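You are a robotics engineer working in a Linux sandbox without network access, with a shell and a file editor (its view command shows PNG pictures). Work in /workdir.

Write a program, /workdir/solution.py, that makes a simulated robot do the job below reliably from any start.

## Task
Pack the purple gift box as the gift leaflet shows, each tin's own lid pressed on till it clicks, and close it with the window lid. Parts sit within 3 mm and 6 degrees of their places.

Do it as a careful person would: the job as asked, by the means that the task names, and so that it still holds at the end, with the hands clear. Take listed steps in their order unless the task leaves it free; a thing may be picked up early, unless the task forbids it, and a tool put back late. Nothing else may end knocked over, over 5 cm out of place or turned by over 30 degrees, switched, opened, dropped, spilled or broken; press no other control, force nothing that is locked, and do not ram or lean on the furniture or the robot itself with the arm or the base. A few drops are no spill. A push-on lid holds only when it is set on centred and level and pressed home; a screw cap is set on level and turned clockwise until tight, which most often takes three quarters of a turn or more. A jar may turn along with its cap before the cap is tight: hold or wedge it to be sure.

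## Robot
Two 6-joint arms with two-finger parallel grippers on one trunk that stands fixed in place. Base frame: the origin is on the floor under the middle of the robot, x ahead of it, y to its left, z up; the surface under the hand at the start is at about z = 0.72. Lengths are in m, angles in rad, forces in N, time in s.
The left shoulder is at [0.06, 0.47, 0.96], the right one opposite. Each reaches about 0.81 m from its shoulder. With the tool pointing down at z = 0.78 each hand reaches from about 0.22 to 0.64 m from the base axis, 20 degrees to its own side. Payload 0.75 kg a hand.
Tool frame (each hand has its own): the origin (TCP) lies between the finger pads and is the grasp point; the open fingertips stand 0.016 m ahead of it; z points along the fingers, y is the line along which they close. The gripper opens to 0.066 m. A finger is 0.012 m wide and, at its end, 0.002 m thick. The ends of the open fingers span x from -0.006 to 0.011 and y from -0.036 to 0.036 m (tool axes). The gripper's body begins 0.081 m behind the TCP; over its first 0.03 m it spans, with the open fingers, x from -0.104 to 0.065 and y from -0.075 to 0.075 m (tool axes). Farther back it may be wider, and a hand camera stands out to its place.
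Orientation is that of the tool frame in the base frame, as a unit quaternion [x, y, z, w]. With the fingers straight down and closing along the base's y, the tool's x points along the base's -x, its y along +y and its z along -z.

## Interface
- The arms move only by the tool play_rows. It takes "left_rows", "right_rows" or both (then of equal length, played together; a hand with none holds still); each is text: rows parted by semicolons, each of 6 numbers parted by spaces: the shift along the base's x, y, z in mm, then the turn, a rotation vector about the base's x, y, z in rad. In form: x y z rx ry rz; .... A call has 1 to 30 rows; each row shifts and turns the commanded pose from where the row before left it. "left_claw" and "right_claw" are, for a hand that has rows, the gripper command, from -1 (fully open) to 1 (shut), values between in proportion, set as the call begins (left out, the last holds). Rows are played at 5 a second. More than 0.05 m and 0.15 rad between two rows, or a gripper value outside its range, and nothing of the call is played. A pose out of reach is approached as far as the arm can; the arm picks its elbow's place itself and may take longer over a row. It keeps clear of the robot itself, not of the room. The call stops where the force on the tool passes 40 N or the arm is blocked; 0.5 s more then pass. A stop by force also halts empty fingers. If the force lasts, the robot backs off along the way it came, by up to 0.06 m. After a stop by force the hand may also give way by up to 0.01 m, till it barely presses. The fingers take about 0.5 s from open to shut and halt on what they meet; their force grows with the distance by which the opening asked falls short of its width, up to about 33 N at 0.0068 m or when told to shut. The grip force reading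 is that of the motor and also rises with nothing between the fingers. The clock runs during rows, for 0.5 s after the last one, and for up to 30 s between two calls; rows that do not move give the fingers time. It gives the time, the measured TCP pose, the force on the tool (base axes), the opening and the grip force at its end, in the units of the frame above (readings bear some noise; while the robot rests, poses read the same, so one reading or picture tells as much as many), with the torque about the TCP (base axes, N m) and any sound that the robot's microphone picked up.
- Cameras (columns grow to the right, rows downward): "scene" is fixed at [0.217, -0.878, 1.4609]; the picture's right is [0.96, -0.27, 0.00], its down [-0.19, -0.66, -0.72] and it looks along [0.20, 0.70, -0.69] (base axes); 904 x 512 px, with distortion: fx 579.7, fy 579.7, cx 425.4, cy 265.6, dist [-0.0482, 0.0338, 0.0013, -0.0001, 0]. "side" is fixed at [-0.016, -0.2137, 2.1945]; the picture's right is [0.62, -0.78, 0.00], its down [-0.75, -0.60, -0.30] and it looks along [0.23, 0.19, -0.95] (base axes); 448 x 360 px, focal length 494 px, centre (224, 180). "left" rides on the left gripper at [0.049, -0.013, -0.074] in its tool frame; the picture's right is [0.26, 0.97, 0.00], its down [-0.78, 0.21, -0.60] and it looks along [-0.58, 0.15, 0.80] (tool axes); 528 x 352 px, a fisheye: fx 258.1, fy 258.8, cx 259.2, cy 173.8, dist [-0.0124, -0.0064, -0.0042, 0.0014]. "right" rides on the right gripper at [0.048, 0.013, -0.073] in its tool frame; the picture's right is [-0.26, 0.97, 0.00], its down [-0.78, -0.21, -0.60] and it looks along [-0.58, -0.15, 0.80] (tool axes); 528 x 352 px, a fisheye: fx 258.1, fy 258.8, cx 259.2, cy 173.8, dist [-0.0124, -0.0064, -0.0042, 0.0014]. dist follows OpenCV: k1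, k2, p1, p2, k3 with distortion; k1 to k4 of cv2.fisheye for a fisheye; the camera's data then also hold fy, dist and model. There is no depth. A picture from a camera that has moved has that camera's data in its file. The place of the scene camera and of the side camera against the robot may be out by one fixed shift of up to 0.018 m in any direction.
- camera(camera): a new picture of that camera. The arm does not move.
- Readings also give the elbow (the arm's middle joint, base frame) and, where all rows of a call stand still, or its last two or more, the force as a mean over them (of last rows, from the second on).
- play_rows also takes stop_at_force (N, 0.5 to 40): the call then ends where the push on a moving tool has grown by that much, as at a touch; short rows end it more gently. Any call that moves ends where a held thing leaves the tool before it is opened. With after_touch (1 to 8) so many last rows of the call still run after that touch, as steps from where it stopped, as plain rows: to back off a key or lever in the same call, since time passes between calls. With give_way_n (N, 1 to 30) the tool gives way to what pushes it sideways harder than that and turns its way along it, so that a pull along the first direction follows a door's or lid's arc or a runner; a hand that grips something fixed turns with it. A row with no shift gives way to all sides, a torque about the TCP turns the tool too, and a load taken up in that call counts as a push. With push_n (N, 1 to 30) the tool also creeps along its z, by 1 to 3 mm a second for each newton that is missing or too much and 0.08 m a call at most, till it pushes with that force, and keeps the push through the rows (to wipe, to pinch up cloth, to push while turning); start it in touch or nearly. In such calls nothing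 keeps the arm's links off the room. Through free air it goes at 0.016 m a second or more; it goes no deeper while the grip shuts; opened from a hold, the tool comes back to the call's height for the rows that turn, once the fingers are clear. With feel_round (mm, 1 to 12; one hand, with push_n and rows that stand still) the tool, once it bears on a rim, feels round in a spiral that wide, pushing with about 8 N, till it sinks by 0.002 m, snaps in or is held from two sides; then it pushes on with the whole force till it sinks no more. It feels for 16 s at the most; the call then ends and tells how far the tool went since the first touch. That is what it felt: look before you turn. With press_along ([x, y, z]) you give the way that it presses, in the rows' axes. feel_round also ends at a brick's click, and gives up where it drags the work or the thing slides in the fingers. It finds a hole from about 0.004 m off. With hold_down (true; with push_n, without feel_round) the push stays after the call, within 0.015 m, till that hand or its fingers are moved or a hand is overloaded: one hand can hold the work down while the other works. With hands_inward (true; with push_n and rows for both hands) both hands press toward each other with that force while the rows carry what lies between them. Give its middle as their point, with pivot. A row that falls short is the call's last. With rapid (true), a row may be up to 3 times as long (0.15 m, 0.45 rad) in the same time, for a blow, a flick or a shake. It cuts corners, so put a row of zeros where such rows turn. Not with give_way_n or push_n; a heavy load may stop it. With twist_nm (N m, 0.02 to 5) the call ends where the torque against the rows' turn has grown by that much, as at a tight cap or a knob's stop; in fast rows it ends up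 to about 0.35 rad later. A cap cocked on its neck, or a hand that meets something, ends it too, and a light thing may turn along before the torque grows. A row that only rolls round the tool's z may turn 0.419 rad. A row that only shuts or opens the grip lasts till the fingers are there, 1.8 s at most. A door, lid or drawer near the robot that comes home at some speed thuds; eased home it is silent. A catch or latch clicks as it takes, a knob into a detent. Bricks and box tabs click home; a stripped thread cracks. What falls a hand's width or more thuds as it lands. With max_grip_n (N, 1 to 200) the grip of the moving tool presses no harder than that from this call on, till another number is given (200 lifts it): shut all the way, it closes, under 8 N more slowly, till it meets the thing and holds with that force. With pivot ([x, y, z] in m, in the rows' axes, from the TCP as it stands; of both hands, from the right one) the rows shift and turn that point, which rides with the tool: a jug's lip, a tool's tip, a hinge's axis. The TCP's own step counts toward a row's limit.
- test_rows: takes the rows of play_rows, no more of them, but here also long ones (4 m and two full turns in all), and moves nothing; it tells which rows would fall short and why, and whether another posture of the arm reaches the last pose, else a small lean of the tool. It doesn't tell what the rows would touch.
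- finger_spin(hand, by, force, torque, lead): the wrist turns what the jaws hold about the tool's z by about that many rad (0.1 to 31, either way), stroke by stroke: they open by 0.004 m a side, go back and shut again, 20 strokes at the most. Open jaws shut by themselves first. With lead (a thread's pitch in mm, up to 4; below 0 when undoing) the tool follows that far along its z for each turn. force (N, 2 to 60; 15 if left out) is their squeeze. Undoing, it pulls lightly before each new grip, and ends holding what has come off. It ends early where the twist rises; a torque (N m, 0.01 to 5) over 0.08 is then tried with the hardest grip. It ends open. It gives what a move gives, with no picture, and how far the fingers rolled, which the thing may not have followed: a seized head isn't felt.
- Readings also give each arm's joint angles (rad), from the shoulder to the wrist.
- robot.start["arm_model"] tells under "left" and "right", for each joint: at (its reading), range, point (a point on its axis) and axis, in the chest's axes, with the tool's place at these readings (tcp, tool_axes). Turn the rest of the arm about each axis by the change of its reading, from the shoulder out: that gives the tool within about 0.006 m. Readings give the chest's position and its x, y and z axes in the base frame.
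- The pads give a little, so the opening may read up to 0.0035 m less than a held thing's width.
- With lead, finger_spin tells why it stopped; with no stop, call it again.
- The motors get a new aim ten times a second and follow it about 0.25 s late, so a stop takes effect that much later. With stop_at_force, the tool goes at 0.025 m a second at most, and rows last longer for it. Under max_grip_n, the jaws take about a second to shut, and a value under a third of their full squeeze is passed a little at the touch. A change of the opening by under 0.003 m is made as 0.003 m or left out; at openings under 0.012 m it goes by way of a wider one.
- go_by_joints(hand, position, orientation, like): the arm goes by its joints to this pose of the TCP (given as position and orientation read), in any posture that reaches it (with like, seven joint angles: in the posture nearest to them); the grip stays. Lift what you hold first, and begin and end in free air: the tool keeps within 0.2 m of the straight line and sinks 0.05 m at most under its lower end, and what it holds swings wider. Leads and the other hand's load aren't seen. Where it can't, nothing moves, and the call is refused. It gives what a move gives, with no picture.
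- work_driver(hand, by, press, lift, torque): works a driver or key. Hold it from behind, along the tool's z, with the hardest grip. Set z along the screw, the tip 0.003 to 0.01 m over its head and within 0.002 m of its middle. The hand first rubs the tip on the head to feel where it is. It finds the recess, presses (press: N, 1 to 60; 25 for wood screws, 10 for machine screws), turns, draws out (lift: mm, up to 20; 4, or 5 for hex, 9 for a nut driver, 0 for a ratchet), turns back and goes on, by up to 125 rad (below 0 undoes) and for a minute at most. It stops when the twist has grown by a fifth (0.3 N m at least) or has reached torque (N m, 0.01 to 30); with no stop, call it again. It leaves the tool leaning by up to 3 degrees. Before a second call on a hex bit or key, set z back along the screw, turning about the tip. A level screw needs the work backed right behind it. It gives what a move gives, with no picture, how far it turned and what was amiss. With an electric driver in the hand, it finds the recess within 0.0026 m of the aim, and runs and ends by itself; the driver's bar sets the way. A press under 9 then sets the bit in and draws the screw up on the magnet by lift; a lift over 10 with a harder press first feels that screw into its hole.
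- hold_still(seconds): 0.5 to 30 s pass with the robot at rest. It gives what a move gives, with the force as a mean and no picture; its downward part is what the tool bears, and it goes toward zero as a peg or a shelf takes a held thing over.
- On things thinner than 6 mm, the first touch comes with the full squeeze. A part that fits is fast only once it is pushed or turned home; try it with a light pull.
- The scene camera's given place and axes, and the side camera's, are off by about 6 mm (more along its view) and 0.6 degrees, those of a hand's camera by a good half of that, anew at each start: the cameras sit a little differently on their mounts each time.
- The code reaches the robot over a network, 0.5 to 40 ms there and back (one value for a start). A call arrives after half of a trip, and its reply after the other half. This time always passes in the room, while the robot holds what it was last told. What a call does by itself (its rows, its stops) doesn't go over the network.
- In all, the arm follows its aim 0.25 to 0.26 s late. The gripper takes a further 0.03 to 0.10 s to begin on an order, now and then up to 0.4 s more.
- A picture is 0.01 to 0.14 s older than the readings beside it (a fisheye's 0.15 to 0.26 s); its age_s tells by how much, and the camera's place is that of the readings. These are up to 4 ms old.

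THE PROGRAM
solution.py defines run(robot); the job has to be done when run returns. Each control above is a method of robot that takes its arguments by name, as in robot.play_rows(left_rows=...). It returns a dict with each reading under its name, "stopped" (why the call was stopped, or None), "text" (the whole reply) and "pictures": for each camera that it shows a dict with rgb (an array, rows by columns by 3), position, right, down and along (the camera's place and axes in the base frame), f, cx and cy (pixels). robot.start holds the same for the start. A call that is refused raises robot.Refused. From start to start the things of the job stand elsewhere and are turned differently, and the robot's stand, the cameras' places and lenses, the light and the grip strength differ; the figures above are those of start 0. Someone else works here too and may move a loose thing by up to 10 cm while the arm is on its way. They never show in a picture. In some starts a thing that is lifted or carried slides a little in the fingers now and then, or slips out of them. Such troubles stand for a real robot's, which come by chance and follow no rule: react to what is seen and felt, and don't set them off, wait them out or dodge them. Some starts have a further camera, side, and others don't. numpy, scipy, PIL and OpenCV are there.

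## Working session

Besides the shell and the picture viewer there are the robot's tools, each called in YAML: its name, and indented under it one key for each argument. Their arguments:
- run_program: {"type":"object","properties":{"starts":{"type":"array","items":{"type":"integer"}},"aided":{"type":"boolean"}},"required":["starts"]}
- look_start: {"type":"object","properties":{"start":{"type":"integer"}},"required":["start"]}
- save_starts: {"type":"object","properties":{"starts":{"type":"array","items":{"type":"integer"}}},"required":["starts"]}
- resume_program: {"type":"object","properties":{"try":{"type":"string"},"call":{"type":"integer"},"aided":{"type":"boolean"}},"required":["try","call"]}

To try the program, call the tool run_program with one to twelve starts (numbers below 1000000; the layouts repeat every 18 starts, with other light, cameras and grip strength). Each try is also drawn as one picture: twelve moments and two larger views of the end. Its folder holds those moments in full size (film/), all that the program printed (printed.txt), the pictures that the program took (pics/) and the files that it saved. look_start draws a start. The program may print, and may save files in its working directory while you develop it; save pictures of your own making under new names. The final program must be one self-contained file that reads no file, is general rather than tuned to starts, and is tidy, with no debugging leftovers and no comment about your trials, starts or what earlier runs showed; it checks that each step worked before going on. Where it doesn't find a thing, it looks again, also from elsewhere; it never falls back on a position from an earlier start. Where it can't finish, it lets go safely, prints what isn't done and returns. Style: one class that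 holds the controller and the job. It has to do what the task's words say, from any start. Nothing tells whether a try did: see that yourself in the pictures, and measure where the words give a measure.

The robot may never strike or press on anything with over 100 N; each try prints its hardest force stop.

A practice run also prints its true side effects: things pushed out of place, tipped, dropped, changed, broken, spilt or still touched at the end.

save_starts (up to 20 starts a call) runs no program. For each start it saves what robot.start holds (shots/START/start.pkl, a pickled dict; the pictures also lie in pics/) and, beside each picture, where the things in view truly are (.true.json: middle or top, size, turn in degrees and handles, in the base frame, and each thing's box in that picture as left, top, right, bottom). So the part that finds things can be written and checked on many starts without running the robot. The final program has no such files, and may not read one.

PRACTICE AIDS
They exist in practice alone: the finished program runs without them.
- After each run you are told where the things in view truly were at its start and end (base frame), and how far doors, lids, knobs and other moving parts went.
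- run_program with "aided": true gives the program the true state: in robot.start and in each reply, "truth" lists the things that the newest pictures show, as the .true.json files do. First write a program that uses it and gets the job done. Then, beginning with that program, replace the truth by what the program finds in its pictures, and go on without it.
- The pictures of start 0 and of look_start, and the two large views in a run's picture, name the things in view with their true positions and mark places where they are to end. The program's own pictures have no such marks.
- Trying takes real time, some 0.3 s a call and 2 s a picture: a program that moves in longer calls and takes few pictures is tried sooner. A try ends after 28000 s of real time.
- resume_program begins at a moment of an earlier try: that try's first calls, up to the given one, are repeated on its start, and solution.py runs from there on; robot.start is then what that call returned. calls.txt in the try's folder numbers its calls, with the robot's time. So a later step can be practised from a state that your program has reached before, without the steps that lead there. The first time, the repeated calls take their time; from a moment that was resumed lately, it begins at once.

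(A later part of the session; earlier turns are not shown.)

```bash
cd /workdir; wc -l src/*; cat build.sh; cat src/a_head.py src/b_arm.py
```

```text
  166 src/a_head.py
  204 src/b_arm.py
  193 src/c_box.py
  102 src/d_parts.py
   70 src/e_plan.py
   29 src/x1.py
   36 src/x2.py
   37 src/x3.py
   32 src/x4.py
   65 src/x5.py
   37 src/z_dev.py
  971 total
#!/bin/bash
cd /workdir; cat src/[a-m]_*.py src/z_dev.py src/$1.py > solution.py; python3 -m py_compile solution.py
"""Packs the candle gift box as its leaflet shows and closes it with the window lid."""
from collections import namedtuple

import cv2
import numpy as np
from scipy.spatial.transform import Rotation

HANDS = ("left", "right")
UP = np.array([0.0, 0.0, 1.0])
TABLE = 0.72
MAT = 0.006
TIP = 0.016
OPEN = 0.066
PIXEL = 1.0

# The box, in its own frame: x along the rows, y toward the tins, z = 0 on top of the insert.
INSERT = TABLE + 0.0125
FLOOR = -0.006
POCKETS = np.array([[x, 0.0442, 0.0287] for x in (-0.069, 0.0, 0.069)]
                   + [[x, -0.0118, 0.0212] for x in (-0.0765, -0.0255, 0.0255, 0.0765)]
                   + [[x, -0.0557, 0.0156] for x in (-0.0765, -0.0255, 0.0255, 0.0765)])

# Round parts: greatest radius, height, how high the fingertips take them, the grip (N), and
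# the circles that show as edges (height, radius, 1 if seen from outside or -1 if through the mouth).
Shape = namedtuple("Shape", "radius height tips grip edges")
SHAPES = {
    "cup": Shape(0.0205, 0.017, 0.0075, 14, [(0.017, 0.0202, 0), (0.017, 0.0189, 0), (0.0015, 0.0202, 1)]),
    "refill": Shape(0.018, 0.0175, 0.008, 14, [(0.0175, 0.0177, 0), (0.002, 0.0178, 1)]),
    "melt": Shape(0.015, 0.019, 0.006, 14, [(0.019, 0.0121, 0), (0.013, 0.0149, 1)]),
    "tube": Shape(0.015, 0.042, 0.024, 14, [(0.042, 0.0151, 0), (0.002, 0.015, 1)]),
    "tin": Shape(0.028, 0.039, 0.019, 25, [(0.039, 0.026, 0), (0.031, 0.0253, -1), (0.027, 0.0282, 1)]),
    "lid": Shape(0.0285, 0.012, 0.003, 20, [(0.012, 0.0273, 0), (0.001, 0.0283, 1)]),
}

# Half the width of each joint's friction band (rad).
FRICTION = np.array([0.003, 0.019, 0.0065, 0.002, 0.004, 0.004])

# A finger's outline as its camera sees it, from the middle of its pad (tool axes).
FINGER = np.array([[0.0075, -0.0003, 0.0165], [0.0075, 0.0025, 0.0165], [0.015, 0.026, -0.031], [0.03, 0.036, -0.04],
                   [0.035, 0.06, -0.075], [0.0, 0.0, -0.075], [-0.014, -0.0003, -0.045], [-0.006, -0.0003, 0.0165]])


def turn(vector):
    return cv2.Rodrigues(np.asarray(vector, float))[0]


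def turn_of(matrix):
    return Rotation.from_matrix(matrix).as_rotvec()


def frame(matrix, origin):
    result = np.eye(4)
    result[:3, :3], result[:3, 3] = matrix, origin
    return result


def flat(x, y, z, yaw=0.0):
    return frame(turn([0, 0, yaw]), [x, y, z])


def inverse(pose):
    return frame(pose[:3, :3].T, -pose[:3, :3].T @ pose[:3, 3])


def apply(pose, points):
    return np.asarray(points) @ pose[:3, :3].T + pose[:3, 3]


def nudged(pose, step):
    """The pose shifted and turned about its own origin, along the base's axes."""
    return frame(turn(step[3:]) @ pose[:3, :3], pose[:3, 3] + step[:3])


def difference(a, b):
    return np.r_[a[:3, 3] - b[:3, 3], turn_of(a[:3, :3] @ b[:3, :3].T)]


def yaw_of(pose):
    return np.arctan2(pose[1, 0], pose[0, 0])


def wrap(angle, period=2 * np.pi):
    return (angle + period / 2) % period - period / 2


def skew(v):
    return np.array([[0, -v[2], v[1]], [v[2], 0, -v[0]], [-v[1], v[0], 0]])


def attitude(yaw, lean):
    """Tool axes with level jaws, the fingers leaning from straight down toward the given yaw."""
    cy, sy, cl, sl = np.cos(yaw), np.sin(yaw), np.cos(lean), np.sin(lean)
    return np.array([[-cy * cl, -sy, cy * sl], [-sy * cl, cy, sy * sl], [-sl, 0, -cl]])


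def firmness(spread, axes=np.eye(3), lever=np.zeros(3)):
    """Weight of a belief in a pose whose spreads hold along the given axes, at a point off its origin."""
    change = np.block([[axes.T, -axes.T @ skew(lever)], [np.zeros((3, 3)), axes.T]])
    return change.T @ np.diag(np.asarray(spread, float) ** -2) @ change


def ring(count):
    angles = np.arange(count) * 2 * np.pi / count
    return np.c_[np.cos(angles), np.sin(angles), np.zeros(count)]


def polygon(corners, count=6):
    """Points along the sides of a closed figure."""
    return np.concatenate([np.linspace(a, b, count, endpoint=False) for a, b in zip(corners, np.roll(corners, -1, 0))])


def pixels(view, points):
    """Where points of the base frame show in a picture."""
    p = apply(inverse(view["pose"]), points)
    x, y, z = p[..., 0], p[..., 1], p[..., 2]
    k = view.get("dist", np.zeros(5))
    if view.get("model") == "fisheye":
        r = np.hypot(x, y) + 1e-12
        t = np.arctan2(r, z)
        t2 = np.minimum(t * t, 2.0)
        s = t * (1 + t2 * (k[0] + t2 * (k[1] + t2 * (k[2] + t2 * k[3])))) / r
        a, b = x * s, y * s
    else:
        x, y = x / np.maximum(z, 1e-3), y / np.maximum(z, 1e-3)
        r2 = np.minimum(x * x + y * y, 1.5)
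        s = 1 + r2 * (k[0] + r2 * (k[1] + r2 * k[4]))
        a = x * s + 2 * k[2] * x * y + k[3] * (r2 + 2 * x * x)
        b = y * s + k[2] * (r2 + 2 * y * y) + 2 * k[3] * x * y
    return np.stack([view["f"] * a + view["cx"], view.get("fy", view["f"]) * b + view["cy"]], -1)


def sample(image, uv):
    """The image's values at the given places, zero outside it."""
    uv = np.clip(uv, -50, 2000).astype(np.float32)
    grid = uv.reshape(len(uv), -1, 2)
    values = cv2.remap(image, grid[..., 0], grid[..., 1], cv2.INTER_LINEAR)
    return values.reshape(uv.shape[:-1] + image.shape[2:])


def blank(mask, outline, margin=3):
    corners = [np.round(np.clip(outline, -2000, 2000)).astype(np.int32)]
    cv2.fillPoly(mask, corners, 0)
    cv2.polylines(mask, corners, True, 0, 2 * margin)


def plane(pose, half_x, half_y, step):
    """A grid of points on the xy plane of a frame; rows run along y, columns along x."""
    nx, ny = int(round(half_x / step)), int(round(half_y / step))
    x, y = np.meshgrid(np.arange(-nx, nx + 1) * step, np.arange(-ny, ny + 1) * step)
    return apply(pose, np.stack([x, y, 0 * x], -1))


class Packer:
    def __init__(self, robot):
        self.robot = robot
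        self.reading = robot.start
        self.links, self.command, self.aim, self.bias, self.heading = {}, {}, {}, {}, {}
        self.errors = {hand: np.zeros(12) for hand in HANDS}
        self.sightings = []
        self.box_places = []
        self.box = None
        self.parts = []
        for hand in HANDS:
            self.read_links(hand)
            self.adopt_command(hand)

    # ---------------------------------------------------------------- kinematics

    def read_links(self, hand):
        model = self.robot.start["arm_model"][hand]
        used = [0, 1, 3, 4, 5, 6]
        chest = np.array(self.robot.start["chest position"]).round(3)
        points = np.array(model["point"])[used] + chest
        tcp = np.array(model["tcp"]) + chest
        axes, at = np.array(model["axis"])[used], np.array(model["at"])[used]
        upper, fore, last = points[2] - points[1], points[4] - points[2], tcp - points[4]
        side = np.cross(UP, points[4] - points[1])
        signs = np.sign((axes * [UP, side, side, fore, side, last]).sum(1))
        lengths = np.linalg.norm([upper, fore, last], axis=1)
        out = np.cross(side, UP) / np.linalg.norm(side)
        self.links[hand] = dict(
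            shoulder=points[1], lengths=lengths, signs=signs,
            crook=np.arctan2(upper @ out, upper[2]) - at[1] * signs[1],
            limits=np.sort(np.array(model["range"])[used] * signs[:, None], axis=1))

    def forward(self, hand, q, at=None):
        """The tool's pose at the joint angles q, and the Jacobian of the TCP or of another point."""
        link = self.links[hand]
        waist = turn([0, 0, q[0]])
        fore = waist @ turn([0, q[1] + q[2], 0])
        rolled = fore @ turn([0, 0, q[3]])
        tool = rolled @ turn([0, q[4], 0]) @ turn([0, 0, q[5]])
        upper = q[1] + link["crook"]
        elbow = link["shoulder"] + link["lengths"][0] * (waist @ [np.sin(upper), 0, np.cos(upper)])
        wrist = elbow + link["lengths"][1] * fore[:, 2]
        tcp = wrist + link["lengths"][2] * tool[:, 2]
        axes = np.array([UP, waist[:, 1], waist[:, 1], fore[:, 2], rolled[:, 1], tool[:, 2]])
        origins = np.array([link["shoulder"], link["shoulder"], elbow, wrist, wrist, wrist])
        return frame(tool, tcp), np.r_[np.cross(axes, (tcp if at is None else at) - origins).T, axes.T]

    def solve(self, hand, pose):
        """Joint angles for a tool pose (elbow up), and how far the wrist is from the shoulder."""
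        link = self.links[hand]
        a, b, c = link["lengths"]
        wrist = pose[:3, 3] - c * pose[:3, 2] - link["shoulder"]
        span = np.linalg.norm(wrist)
        bend = np.arccos(np.clip((span ** 2 - a * a - b * b) / (2 * a * b), -1, 1))
        waist = np.arctan2(wrist[1], wrist[0])
        upper = np.arctan2(np.hypot(*wrist[:2]), wrist[2]) - np.arctan2(b * np.sin(bend), a + b * np.cos(bend))
        m = (turn([0, 0, waist]) @ turn([0, upper + bend, 0])).T @ pose[:3, :3]
        q = [waist, upper - link["crook"], bend + link["crook"], np.arctan2(m[1, 2], m[0, 2]),
             np.arccos(np.clip(m[2, 2], -1, 1)), np.arctan2(m[2, 1], -m[2, 0])]
        return np.array(q), span

    def joints_for(self, hand, pose):
        """The joint readings at which the tool truly has this pose."""
        return self.solve(hand, pose)[0] - self.errors[hand][:6]

    def slack(self, hand, pose):
        """Positive where the pose is well within reach: the least margin, in metres of stretch."""
        q, span = self.solve(hand, pose)
        q = q - self.errors[hand][:6]
        limits = self.links[hand]["limits"]
        spare = min(np.min(q - limits[:, 0]), np.min(limits[:, 1] - q)) - 0.08
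        spare = min(spare, 1.3 - abs(q[3]), q[4] - 0.3)
        return min(self.links[hand]["lengths"][:2].sum() - 0.008 - span, span - 0.2, spare * 0.2)

    def read_tool(self, hand):
        axes = Rotation.from_quat(self.reading[hand + "_orientation"]).as_matrix()
        return frame(axes, self.reading[hand + "_position"])

    def joints(self, hand):
        """The joint angles that agree best with all that the arm reads."""
        q = np.array(self.reading[hand + "_joint angles"])[[0, 1, 3, 4, 5, 6]] * self.links[hand]["signs"]
        pose, jacobian = self.forward(hand, q)
        weights = np.array([0.00015] * 3 + [0.0012] * 3) ** -2
        information = jacobian.T @ (jacobian * weights[:, None]) + np.eye(6) / 0.0006 ** 2
        return q + np.linalg.solve(information, jacobian.T @ (weights * difference(self.read_tool(hand), pose)))

    def tool(self, hand):
        """The true pose of the tool."""
        return self.forward(hand, self.joints(hand) + self.errors[hand][:6])[0]

    # ---------------------------------------------------------------- motion

    def band(self, hand, q):
        """Middle and half width of the lead that the command needs over the joints to move them."""
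        load = -self.forward(hand, q)[1][2, 1] / 0.55
        half = FRICTION.copy()
        half[1] *= 0.25 + 0.75 * load
        return np.array([0, -0.024 * load, -0.006, 0, 0, 0]), half

    def adopt_command(self, hand):
        """Takes the arm's present pose as its commanded one, as after a stop."""
        self.command[hand] = self.read_tool(hand)
        self.aim[hand] = self.joints(hand)
        self.bias[hand] = np.zeros(6)
        self.heading[hand] = np.zeros(6)

    def rebase(self, hand, pose=None):
        """Goes to a pose by the joints, after which the commanded pose is known exactly."""
        pose = self.read_tool(hand) if pose is None else pose
        quaternion = Rotation.from_matrix(pose[:3, :3]).as_quat()
        self.reading = self.robot.go_by_joints(hand=hand, position=pose[:3, 3].tolist(), orientation=quaternion.tolist())
        self.adopt_command(hand)
        self.command[hand], self.aim[hand] = pose, self.solve(hand, pose)[0]

    def play(self, hand, aims, **options):
        """Plays one row for each set of commanded joint angles; False if the arm was stopped."""
        for first in range(0, len(aims), 30):
            rows = []
            for aim in aims[first:first + 30]:
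                pose = self.forward(hand, aim)[0]
                step = difference(pose, self.command[hand]) * [1000, 1000, 1000, 1, 1, 1]
                rows.append(" ".join("%.5f" % value for value in step))
                self.command[hand], self.aim[hand] = pose, aim
            self.reading = self.robot.play_rows(**{hand + "_rows": ";".join(rows)}, **options)
            if self.reading["stopped"] or "out of reach" in self.reading["text"]:
                self.adopt_command(hand)
                return False
        return True

    def spaced(self, hand, aims, stride):
        """The way through these joint aims, cut into rows of at most the given length."""
        rows, last = [], self.aim[hand]
        for aim in aims:
            jacobian = self.forward(hand, (last + aim) / 2)[1]
            step = jacobian @ (aim - last)
            count = max(np.linalg.norm(step[:3]) / stride, np.linalg.norm(step[3:]) / 0.125,
                        np.abs(aim - last).max() / 0.14, 1)
            count = int(np.ceil(count))
            rows += [last + (aim - last) * (i + 1) / count for i in range(count)]
            last = aim
        return rows

    def follow(self, hand, path, stride=0.035, rest=0, learn=True, **options):
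        """Moves through a list of joint readings, leading each joint by its friction."""
        start = last = self.joints(hand)
        heading, aims = self.heading[hand].copy(), []
        for q in path:
            moving = np.abs(q - last) > 0.0004
            heading[moving] = np.sign(q - last)[moving]
            middle, half = self.band(hand, q)
            aim = q + middle + heading * half + self.bias[hand]
            aim[2] = max(aim[2], self.links[hand]["crook"] + 0.17)
            aims.append(aim)
            last = q
        rows = self.spaced(hand, aims, stride)
        if not self.play(hand, rows + rows[-1:] * rest, **options):
            return False
        q = self.joints(hand)
        middle, half = self.band(hand, q)
        self.heading[hand] = heading
        if learn:
            self.bias[hand] = self.aim[hand] - q - middle - heading * half
        return True

    def line(self, hand, goal, start=None):
        """Joint readings along the straight way to a pose."""
        start = self.tool(hand) if start is None else start
        step = difference(goal, start)
        count = int(np.ceil(max(np.linalg.norm(step[:3]) / 0.03, np.linalg.norm(step[3:]) / 0.12, 1)))
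        return [self.joints_for(hand, nudged(start, step * (i + 1) / count)) for i in range(count)]

    def travel(self, hand, goal, height):
        """Rises to the height, crosses over by the joints and comes down on the goal."""
        here = self.tool(hand)
        first = self.raised(hand, here, height)
        second = self.raised(hand, goal, height)
        a, b = self.joints_for(hand, first), self.joints_for(hand, second)
        count = int(np.ceil(max(np.abs(b - a).max() / 0.12, np.linalg.norm(first[:3, 3] - second[:3, 3]) / 0.03, 1)))
        path = self.line(hand, first) if first[2, 3] > here[2, 3] + 0.002 else []
        for share in np.arange(1, count + 1) / count:
            q = a + (b - a) * share
            pose, jacobian = self.forward(hand, q + self.errors[hand][:6])
            q[1] += max(0, min(first[2, 3], second[2, 3]) - pose[2, 3]) / jacobian[2, 1]
            path.append(q)
        if second[2, 3] > goal[2, 3] + 0.002:
            path += self.line(hand, goal, second)
        return self.follow(hand, path, rest=1)

    def raised(self, hand, pose, height):
        """The pose lifted to a height, and drawn in as far as the arm's reach calls for."""
        if pose[2, 3] >= height:
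            return pose
        return self.drawn_in(hand, frame(pose[:3, :3], [*pose[:2, 3], height]))

    def drawn_in(self, hand, pose):
        link = self.links[hand]
        wrist = pose[:3, 3] - link["lengths"][2] * pose[:3, 2] - link["shoulder"]
        limit = np.sqrt((link["lengths"][:2].sum() - 0.009) ** 2 - wrist[2] ** 2)
        excess = max(0, 1 - limit / np.hypot(*wrist[:2]))
        return frame(pose[:3, :3], pose[:3, 3] - excess * wrist * [1, 1, 0])

    def settle(self, hand, goal, tolerance=0.0005, vertical=0.002, tries=5):
        """Corrects the tool's place till it is over the goal; gives the error that is left."""
        for attempt in range(tries + 1):
            error = difference(goal, self.tool(hand))
            near = np.hypot(*error[:2]) < tolerance and abs(error[2]) < vertical
            if attempt == tries or (near and np.linalg.norm(error[3:]) < 0.015):
                return error
            self.follow(hand, self.line(hand, goal), stride=0.012, rest=1)

    def grip(self, hand, width, force=None, rows=3):
        options = {hand + "_claw": float(np.clip(1 - 2 * width / OPEN, -1, 1))}
        if force is not None:
            options["max_grip_n"] = force
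        self.play(hand, [self.aim[hand]] * rows, **options)
        return self.reading[hand + "_opening"]
```

```bash
cd /workdir; cat src/c_box.py src/d_parts.py
```

```text
    # ---------------------------------------------------------------- cameras and calibration

    def look(self, camera):
        """A new picture, with the camera's true pose as far as it is known."""
        view = dict(self.robot.camera(camera=camera)["pictures"][camera], camera=camera)
        axes = np.column_stack([view["right"], view["down"], view["along"]])
        view["pose"] = frame(Rotation.from_matrix(axes).as_matrix(), view["position"])
        if camera in HANDS:
            view["joints"] = self.joints(camera)
            view["opening"] = self.reading[camera + "_opening"]
            view["mount"] = inverse(self.forward(camera, view["joints"])[0]) @ view["pose"]
            view["tool"], view["pose"] = self.camera_pose(view)
        self.prepare(view)
        return view

    def camera_pose(self, view):
        errors = self.errors[view["camera"]]
        tool = self.forward(view["camera"], view["joints"] + errors[:6])[0]
        return tool, tool @ view["mount"] @ frame(turn(errors[9:]), errors[6:9])

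    def prepare(self, view):
        rgb = cv2.GaussianBlur(view["rgb"].astype(np.float32), (0, 0), 0.6)
        r, g, b = cv2.split(cv2.GaussianBlur(rgb, (0, 0), 0.7) + 4)
        view["smooth"] = rgb
        view["purple"] = ((r > 1.2 * g) & (b > 1.15 * g) & (b > 0.7 * r)).astype(np.float32)
        view["cream"] = ((g > 110) & (r > 0.93 * g) & (r < 1.25 * g) & (b > 0.62 * g)).astype(np.float32)
        rows, columns = np.indices(g.shape)
        free = (np.hypot(rows - view["cy"], columns - view["cx"]) < 255) & (rows < 320)
        view["free"] = free.astype(np.uint8)
        if view["camera"] in HANDS:
            for side in (1, -1):
                corners = (FINGER + [0, view["opening"] / 2, 0]) * [1, side, 1]
                blank(view["free"], pixels(view, apply(view["tool"], polygon(corners))))

    @staticmethod
    def without(view, bodies):
        """The view with what these round parts (shape, pose) cover marked as hidden."""
        free = view["free"].copy()
        for shape, pose in bodies:
            rim = ring(24) * shape.radius
            uv = pixels(view, apply(pose, np.r_[rim, rim + shape.height * UP]))
            blank(free, cv2.convexHull(uv.astype(np.float32))[:, 0], 1)
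        return dict(view, free=free)

    def search_box(self, view, centre, span, yaws, heights=(0.0,)):
        """Matches the insert's pattern of pockets; gives the best score and pose."""
        step = 0.003
        spots = plane(np.eye(4), 0.135, 0.135, step)
        best = (0.0, None)
        for height in heights:
            grid = plane(flat(*centre[:2], INSERT + height), span + 0.135, span + 0.135, step)
            seen = sample(view["cream"] - view["purple"], pixels(view, grid))
            for yaw in yaws:
                local = spots @ turn([0, 0, yaw])
                card = (np.abs(local[..., 0]) < 0.103) & (np.abs(local[..., 1]) < 0.078)
                hole = (np.linalg.norm(local[..., None, :2] - POCKETS[:, :2], axis=-1) < POCKETS[:, 2]).any(-1)
                pattern = np.where(hole, -1 / hole.sum(), card / (card & ~hole).sum()).astype(np.float32)
                scores = cv2.matchTemplate(seen, pattern, cv2.TM_CCORR) / 2
                row, column = np.unravel_index(scores.argmax(), scores.shape)
                if scores[row, column] > best[0]:
                    best = (scores[row, column], flat(*grid[row + len(spots) // 2, column + len(spots) // 2], yaw))
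        return best

    @staticmethod
    def edge_profiles(view, image, points, tangents, outward, reach):
        """Slopes of an image across the given model edges, every half pixel out to the reach."""
        uv = pixels(view, points)
        along = pixels(view, points + 1e-4 * tangents) - uv
        normals = np.c_[along[:, 1], -along[:, 0]] / np.linalg.norm(along, axis=1)[:, None]
        normals *= np.sign((normals * (pixels(view, points + 1e-4 * outward) - uv)).sum(1))[:, None]
        offsets = np.arange(-reach - 1, reach + 1.01, 0.5)
        values = sample(image, uv[:, None] + offsets[:, None] * normals[:, None])
        inside = sample(view["free"], uv[:, None] + offsets[::2, None] * normals[:, None]).all(1)
        return uv, normals, offsets[2:-2], values[:, 4:] - values[:, :-4], inside

    @staticmethod
    def peaks(offsets, slopes):
        k = slopes[:, 1:-1].argmax(1) + 1
        rows = np.arange(len(k))
        a, b, c = slopes[rows, k - 1], slopes[rows, k], slopes[rows, k + 1]
        return offsets[k] + 0.25 * np.clip((a - c) / np.minimum(a - 2 * b + c, -1e-6), -1, 1), b

    @staticmethod
    def align(view, pose, points, targets, normals, scale, prior, belief):
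        """Moves a pose till its points show on the edges found; gives it, the misses and their weight."""
        stiffness = belief * PIXEL ** 2
        for _ in range(4):
            world = apply(pose, points)
            uv = pixels(view, world)
            misses = ((uv - targets) * normals).sum(1)
            pull = np.stack([((pixels(view, world + 1e-5 * e) - uv) * normals).sum(1) for e in np.eye(3)], 1) / 1e-5
            jacobian = np.c_[pull, np.cross(world - pose[:3, 3], pull)]
            weights = 1 / (1 + (misses / scale) ** 2) ** 2
            information = jacobian.T @ (jacobian * weights[:, None])
            step = np.linalg.solve(information + stiffness,
                                   stiffness @ difference(prior, pose) - jacobian.T @ (weights * misses))
            pose = nudged(pose, step)
        return pose, misses, information

    def fit_box(self, view, guess, belief, reaches=(7, 5, 3, 2, 2)):
        """Fits the pockets' rims in a picture; gives the pose, its information and the edge count."""
        around = np.tile(ring(32), (len(POCKETS), 1))
        rims = np.repeat(POCKETS, 32, axis=0)
        points = rims * [1, 1, 0] + around * rims[:, 2:]
        green = np.ascontiguousarray(view["smooth"][..., 1])
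        pose = guess
        for reach in reaches:
            outward = around @ pose[:3, :3].T
            world = apply(pose, points)
            uv, normals, offsets, slopes, good = self.edge_profiles(
                view, green, world, np.cross(pose[:3, 2], outward), outward, reach)
            shifts, strength = self.peaks(offsets, slopes)
            good &= (strength > 18) & (sample(view["purple"], pixels(view, world - 0.007 * outward)) > 0.5)
            if good.sum() < 20:
                return guess, np.zeros((6, 6)), 0
            targets = uv + shifts[:, None] * normals
            pose, misses, information = self.align(
                view, pose, points[good], targets[good], normals[good], reach / 2, guess, belief)
        return pose, information, int((np.abs(misses) < 0.7).sum())

    def add_sighting(self, view, pose, information):
        """Refines the arms' joint offsets, the cameras' mounts and the box's place with one more sighting."""
        if not self.box_places:
            self.box_places.append(np.array([*pose[:2, 3], yaw_of(pose)]))
        arm = np.r_[np.c_[np.eye(3), -skew(pose[:3, 3] - view["tool"][:3, 3])], np.c_[np.zeros((3, 3)), np.eye(3)]]
        noise = np.linalg.inv(information + np.eye(6)) * 0.6 ** 2
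        noise += arm @ np.diag(np.r_[[0.0003] * 3, [0.0015] * 3] ** 2) @ arm.T
        self.sightings.append(dict(
            camera=view["camera"], joints=view["joints"], mount=view["mount"], place=len(self.box_places) - 1,
            seen=inverse(view["pose"]) @ pose, whiten=np.linalg.inv(np.linalg.cholesky(noise))))
        self.adjust()

    def sighting_miss(self, sighting):
        """How a sighting disagrees with the present estimates, and how that changes with them."""
        hand = sighting["camera"]
        camera = self.camera_pose(sighting)[1]
        pose = camera @ sighting["seen"]
        x, y, yaw = self.box_places[sighting["place"]]
        jacobian = np.zeros((6, 24 + 3 * len(self.box_places)))
        first = 12 * HANDS.index(hand)
        jacobian[:, first:first + 6] = self.forward(hand, sighting["joints"] + self.errors[hand][:6], pose[:3, 3])[1]
        jacobian[:3, first + 6:first + 9] = jacobian[3:, first + 9:first + 12] = camera[:3, :3]
        jacobian[:3, first + 9:first + 12] = -skew(pose[:3, 3] - camera[:3, 3]) @ camera[:3, :3]
        jacobian[[0, 1, 5], 24 + 3 * sighting["place"] + np.arange(3)] = -1
        return sighting["whiten"] @ difference(pose, flat(x, y, INSERT, yaw)), sighting["whiten"] @ jacobian

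    def adjust(self):
        spread = np.array([0.02, 0.007, 0.007, 0.05, 0.01, 0.04, 0.003, 0.003, 0.006, 0.006, 0.006, 0.006])
        stiffness = np.r_[np.tile(spread ** -2, 2), np.ones(3 * len(self.box_places))]
        for _ in range(3):
            information = np.diag(stiffness)
            gradient = stiffness * np.r_[self.errors["left"], self.errors["right"], np.zeros(len(stiffness) - 24)]
            for sighting in self.sightings:
                miss, jacobian = self.sighting_miss(sighting)
                weight = 1 / max(1.0, np.linalg.norm(miss) / 4)
                information += weight * jacobian.T @ jacobian
                gradient += weight * jacobian.T @ miss
            self.covariance = np.linalg.inv(information)
            step = -self.covariance @ gradient
            for index, hand in enumerate(HANDS):
                self.errors[hand] = self.errors[hand] + step[12 * index:12 * index + 12]
            self.box_places = list(np.array(self.box_places) + step[24:].reshape(-1, 3))
        x, y, yaw = self.box_places[-1]
        self.box = flat(x, y, INSERT, yaw)

    def viewpoint(self, hand, target, distance, swing, lean):
        """A pose from which the hand's camera sees the target clear of the fingers."""
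        toward = target[:2] - self.links[hand]["shoulder"][:2]
        axes = attitude(np.arctan2(toward[1], toward[0]) + swing, lean)
        sight = axes @ [-0.25, 0, 0.97]
        tcp = target - distance * sight - axes @ [0.049, 0, -0.074]
        tcp[2] = max(tcp[2], TABLE + 0.12)
        return self.drawn_in(hand, frame(axes, tcp))

    def calibrate(self, hand):
        """Looks at the box from several sides to learn where the hand and its camera truly are."""
        for distance, swing, lean in ((0.27, 0.0, 0.1), (0.22, -1.3, -0.15), (0.2, -2.6, -0.5), (0.25, -1.5, 0.1),
                                      (0.2, -0.3, 0.4), (0.19, 0.2, -0.2), (0.22, 1.3, 0.0), (0.25, 2.6, -0.2),
                                      (0.2, 2.3, -0.55), (0.19, 0.7, 0.25)):
            goal = self.viewpoint(hand, self.box[:3, 3], distance, swing, lean)
            if self.slack(hand, goal) < 0:
                continue
            self.travel(hand, goal, TABLE + 0.12)
            view = self.look(hand)
            score, guess = self.search_box(view, self.box[:3, 3], 0.05, yaw_of(self.box) + np.arange(-3, 4) * 0.04,
                                           (-0.012, 0, 0.012))
            if guess is None:
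                continue
            pose, information, count = self.fit_box(view, guess, firmness([0.02] * 3 + [0.05] * 3), (9, 7, 5, 3, 2, 2))
            if count > 110:
                self.add_sighting(view, pose, information)
            self.note("calib", hand, round(float(score), 2), count, difference(pose, self.box) * 1000)

    # ---------------------------------------------------------------- measuring the round parts

    @staticmethod
    def visible_edges(view, shape, pose, count=60):
        """Points of a part's edge circles that the camera can see, and their outward directions."""
        eye = apply(inverse(pose), view["pose"][:3, 3])
        around, mouth = ring(count), shape.edges[0][1]
        points, outward = [], []
        for height, radius, side in shape.edges:
            circle = around * radius + height * UP
            at_top = circle + (eye - circle) * (shape.height - height) / (eye[2] - height)
            seen = side * (np.hypot(*at_top.T[:2]) - mouth) >= abs(side) * 0.002
            if side > 0:
                seen &= around @ eye > radius + 0.004
            points.append(circle[seen])
            outward.append(around[seen])
        return np.concatenate(points), np.concatenate(outward)

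    @staticmethod
    def edge_field(view):
        """For each pixel, how strong its edge is and which way it runs (as a doubled angle)."""
        if "field" not in view:
            image = cv2.GaussianBlur(view["smooth"], (0, 0), 0.6)
            dx, dy = cv2.Sobel(image, -1, 1, 0) / 4, cv2.Sobel(image, -1, 0, 1) / 4
            field = np.dstack([(dx * dx - dy * dy).sum(2), (2 * dx * dy).sum(2)])
            size = np.linalg.norm(field, axis=2, keepdims=True) + 1e-6
            view["field"] = field / size * np.sqrt(size) / (np.sqrt(size) + 14)
        return view["field"]

    def match_part(self, view, shape, poses, costs, reach):
        """Slides each pose's edges over the picture, up to reach pixels; gives the best score and pose."""
        field, free = self.edge_field(view), view["free"].astype(np.float32)
        layers = np.pad(np.dstack([field * free[..., None], free]), ((100, 100), (100, 100), (0, 0)))
        size = 2 * reach + 1
        best = (-1.0, poses[0])
        for pose, cost in zip(poses, costs):
            points, outward = self.visible_edges(view, shape, pose)
            world = apply(pose, points)
            uv = pixels(view, world)
            along = pixels(view, world + 1e-4 * np.cross(UP, outward) @ pose[:3, :3].T) - uv
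            angles = 2 * np.arctan2(along[:, 0], -along[:, 1])
            corners = np.clip(np.round(uv).astype(int) + 100 - reach, 0, np.array(layers.shape[1::-1]) - size)
            windows = np.array([layers[v:v + size, u:u + size] for u, v in corners])
            total = np.tensordot(np.cos(angles), windows[..., 0], 1) + np.tensordot(np.sin(angles), windows[..., 1], 1)
            scores = total / np.maximum(windows[..., 2].sum(0), 0.5 * len(points)) - cost
            row, column = np.unravel_index(scores.argmax(), scores.shape)
            if scores[row, column] > best[0]:
                best = (scores[row, column], self.shifted(view, pose, shape.height, [column - reach, row - reach]))
        return best

    @staticmethod
    def shifted(view, pose, height, shift):
        """The pose moved level so that its point at the given height shows shifted by so many pixels."""
        spots = apply(pose, height * UP) + np.array([[0, 0, 0], [1e-4, 0, 0], [0, 1e-4, 0]])
        uv = pixels(view, spots)
        step = np.linalg.solve((uv[1:] - uv[0]).T / 1e-4, shift)
        return nudged(pose, np.r_[step, np.zeros(4)])

    def fit_part(self, view, shape, pose, prior, belief):
        """Draws a part's pose onto its edges; gives it and the share of its visible edges that fit."""
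        for reach in (2.5, 2, 1.5):
            points, outward = self.visible_edges(view, shape, pose)
            outward = outward @ pose[:3, :3].T
            uv, normals, offsets, slopes, free = self.edge_profiles(
                view, view["smooth"], apply(pose, points), np.cross(pose[:3, 2], outward), outward, reach)
            shifts, strength = self.peaks(offsets, np.linalg.norm(slopes, axis=2))
            good = free & (strength > 9) & (np.abs(shifts) < reach - 0.3)
            if good.sum() < 12:
                return pose, 0.0
            targets = uv + shifts[:, None] * normals
            pose, misses, _ = self.align(view, pose, points[good], targets[good], normals[good], 1.2, prior, belief)
        return pose, (np.abs(misses) < 0.8).sum() / max(free.sum(), 30)

    def measure_part(self, view, shape, spot, reach=0.012):
        """The pose of a part that stands, level or tilted, with its top near the spot; and the fit's score."""
        poses, costs = [], []
        leans = [np.zeros(3)] + list(ring(8) * 0.17) + list(ring(12) * 0.34)
        for lean in leans:
            for foot in (0.0, MAT) if not lean.any() else (MAT / 2 + 0.001,):
                axes = turn(lean)
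                poses.append(frame(axes, [*(spot[:2] - shape.height * axes[:2, 2]), TABLE + foot]))
                costs.append(0.1 * np.linalg.norm(lean))
        distance = np.linalg.norm(view["pose"][:3, 3] - apply(poses[0], shape.height * UP))
        score, pose = self.match_part(view, shape, poses, costs, int(reach / distance * view["f"]))
        belief = firmness([0.01, 0.01, 0.002, 0.08, 0.08, 0.001], lever=shape.height * pose[:3, 2])
        pose, share = self.fit_part(view, shape, pose, pose, belief)
        return pose, score, share

    def measure_held(self, view, shape, held):
        """A held part's pose in the tool's frame, allowing for a slip; and how well it fits."""
        tool = view["tool"]
        pinch = np.array([0, 0, TIP - 0.005])
        poses, costs = [], []
        for drop in (0.0, 0.003, 0.006, -0.003):
            for swing in (0.0, -0.08, 0.08, -0.17, 0.17, -0.3, 0.3):
                slip = frame(turn([0, swing, 0]), pinch + drop * UP) @ frame(np.eye(3), -pinch)
                poses.append(tool @ slip @ held)
                costs.append(0.15 * abs(swing) + 8 * abs(drop))
        score, pose = self.match_part(view, shape, poses, costs, 9)
        belief = firmness([0.003, 0.0007, 0.001, 0.01, 0.04, 0.01], tool[:3, :3], apply(tool, pinch) - pose[:3, 3])
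        pose, share = self.fit_part(view, shape, pose, pose, belief)
        return inverse(tool) @ pose, score, share
```

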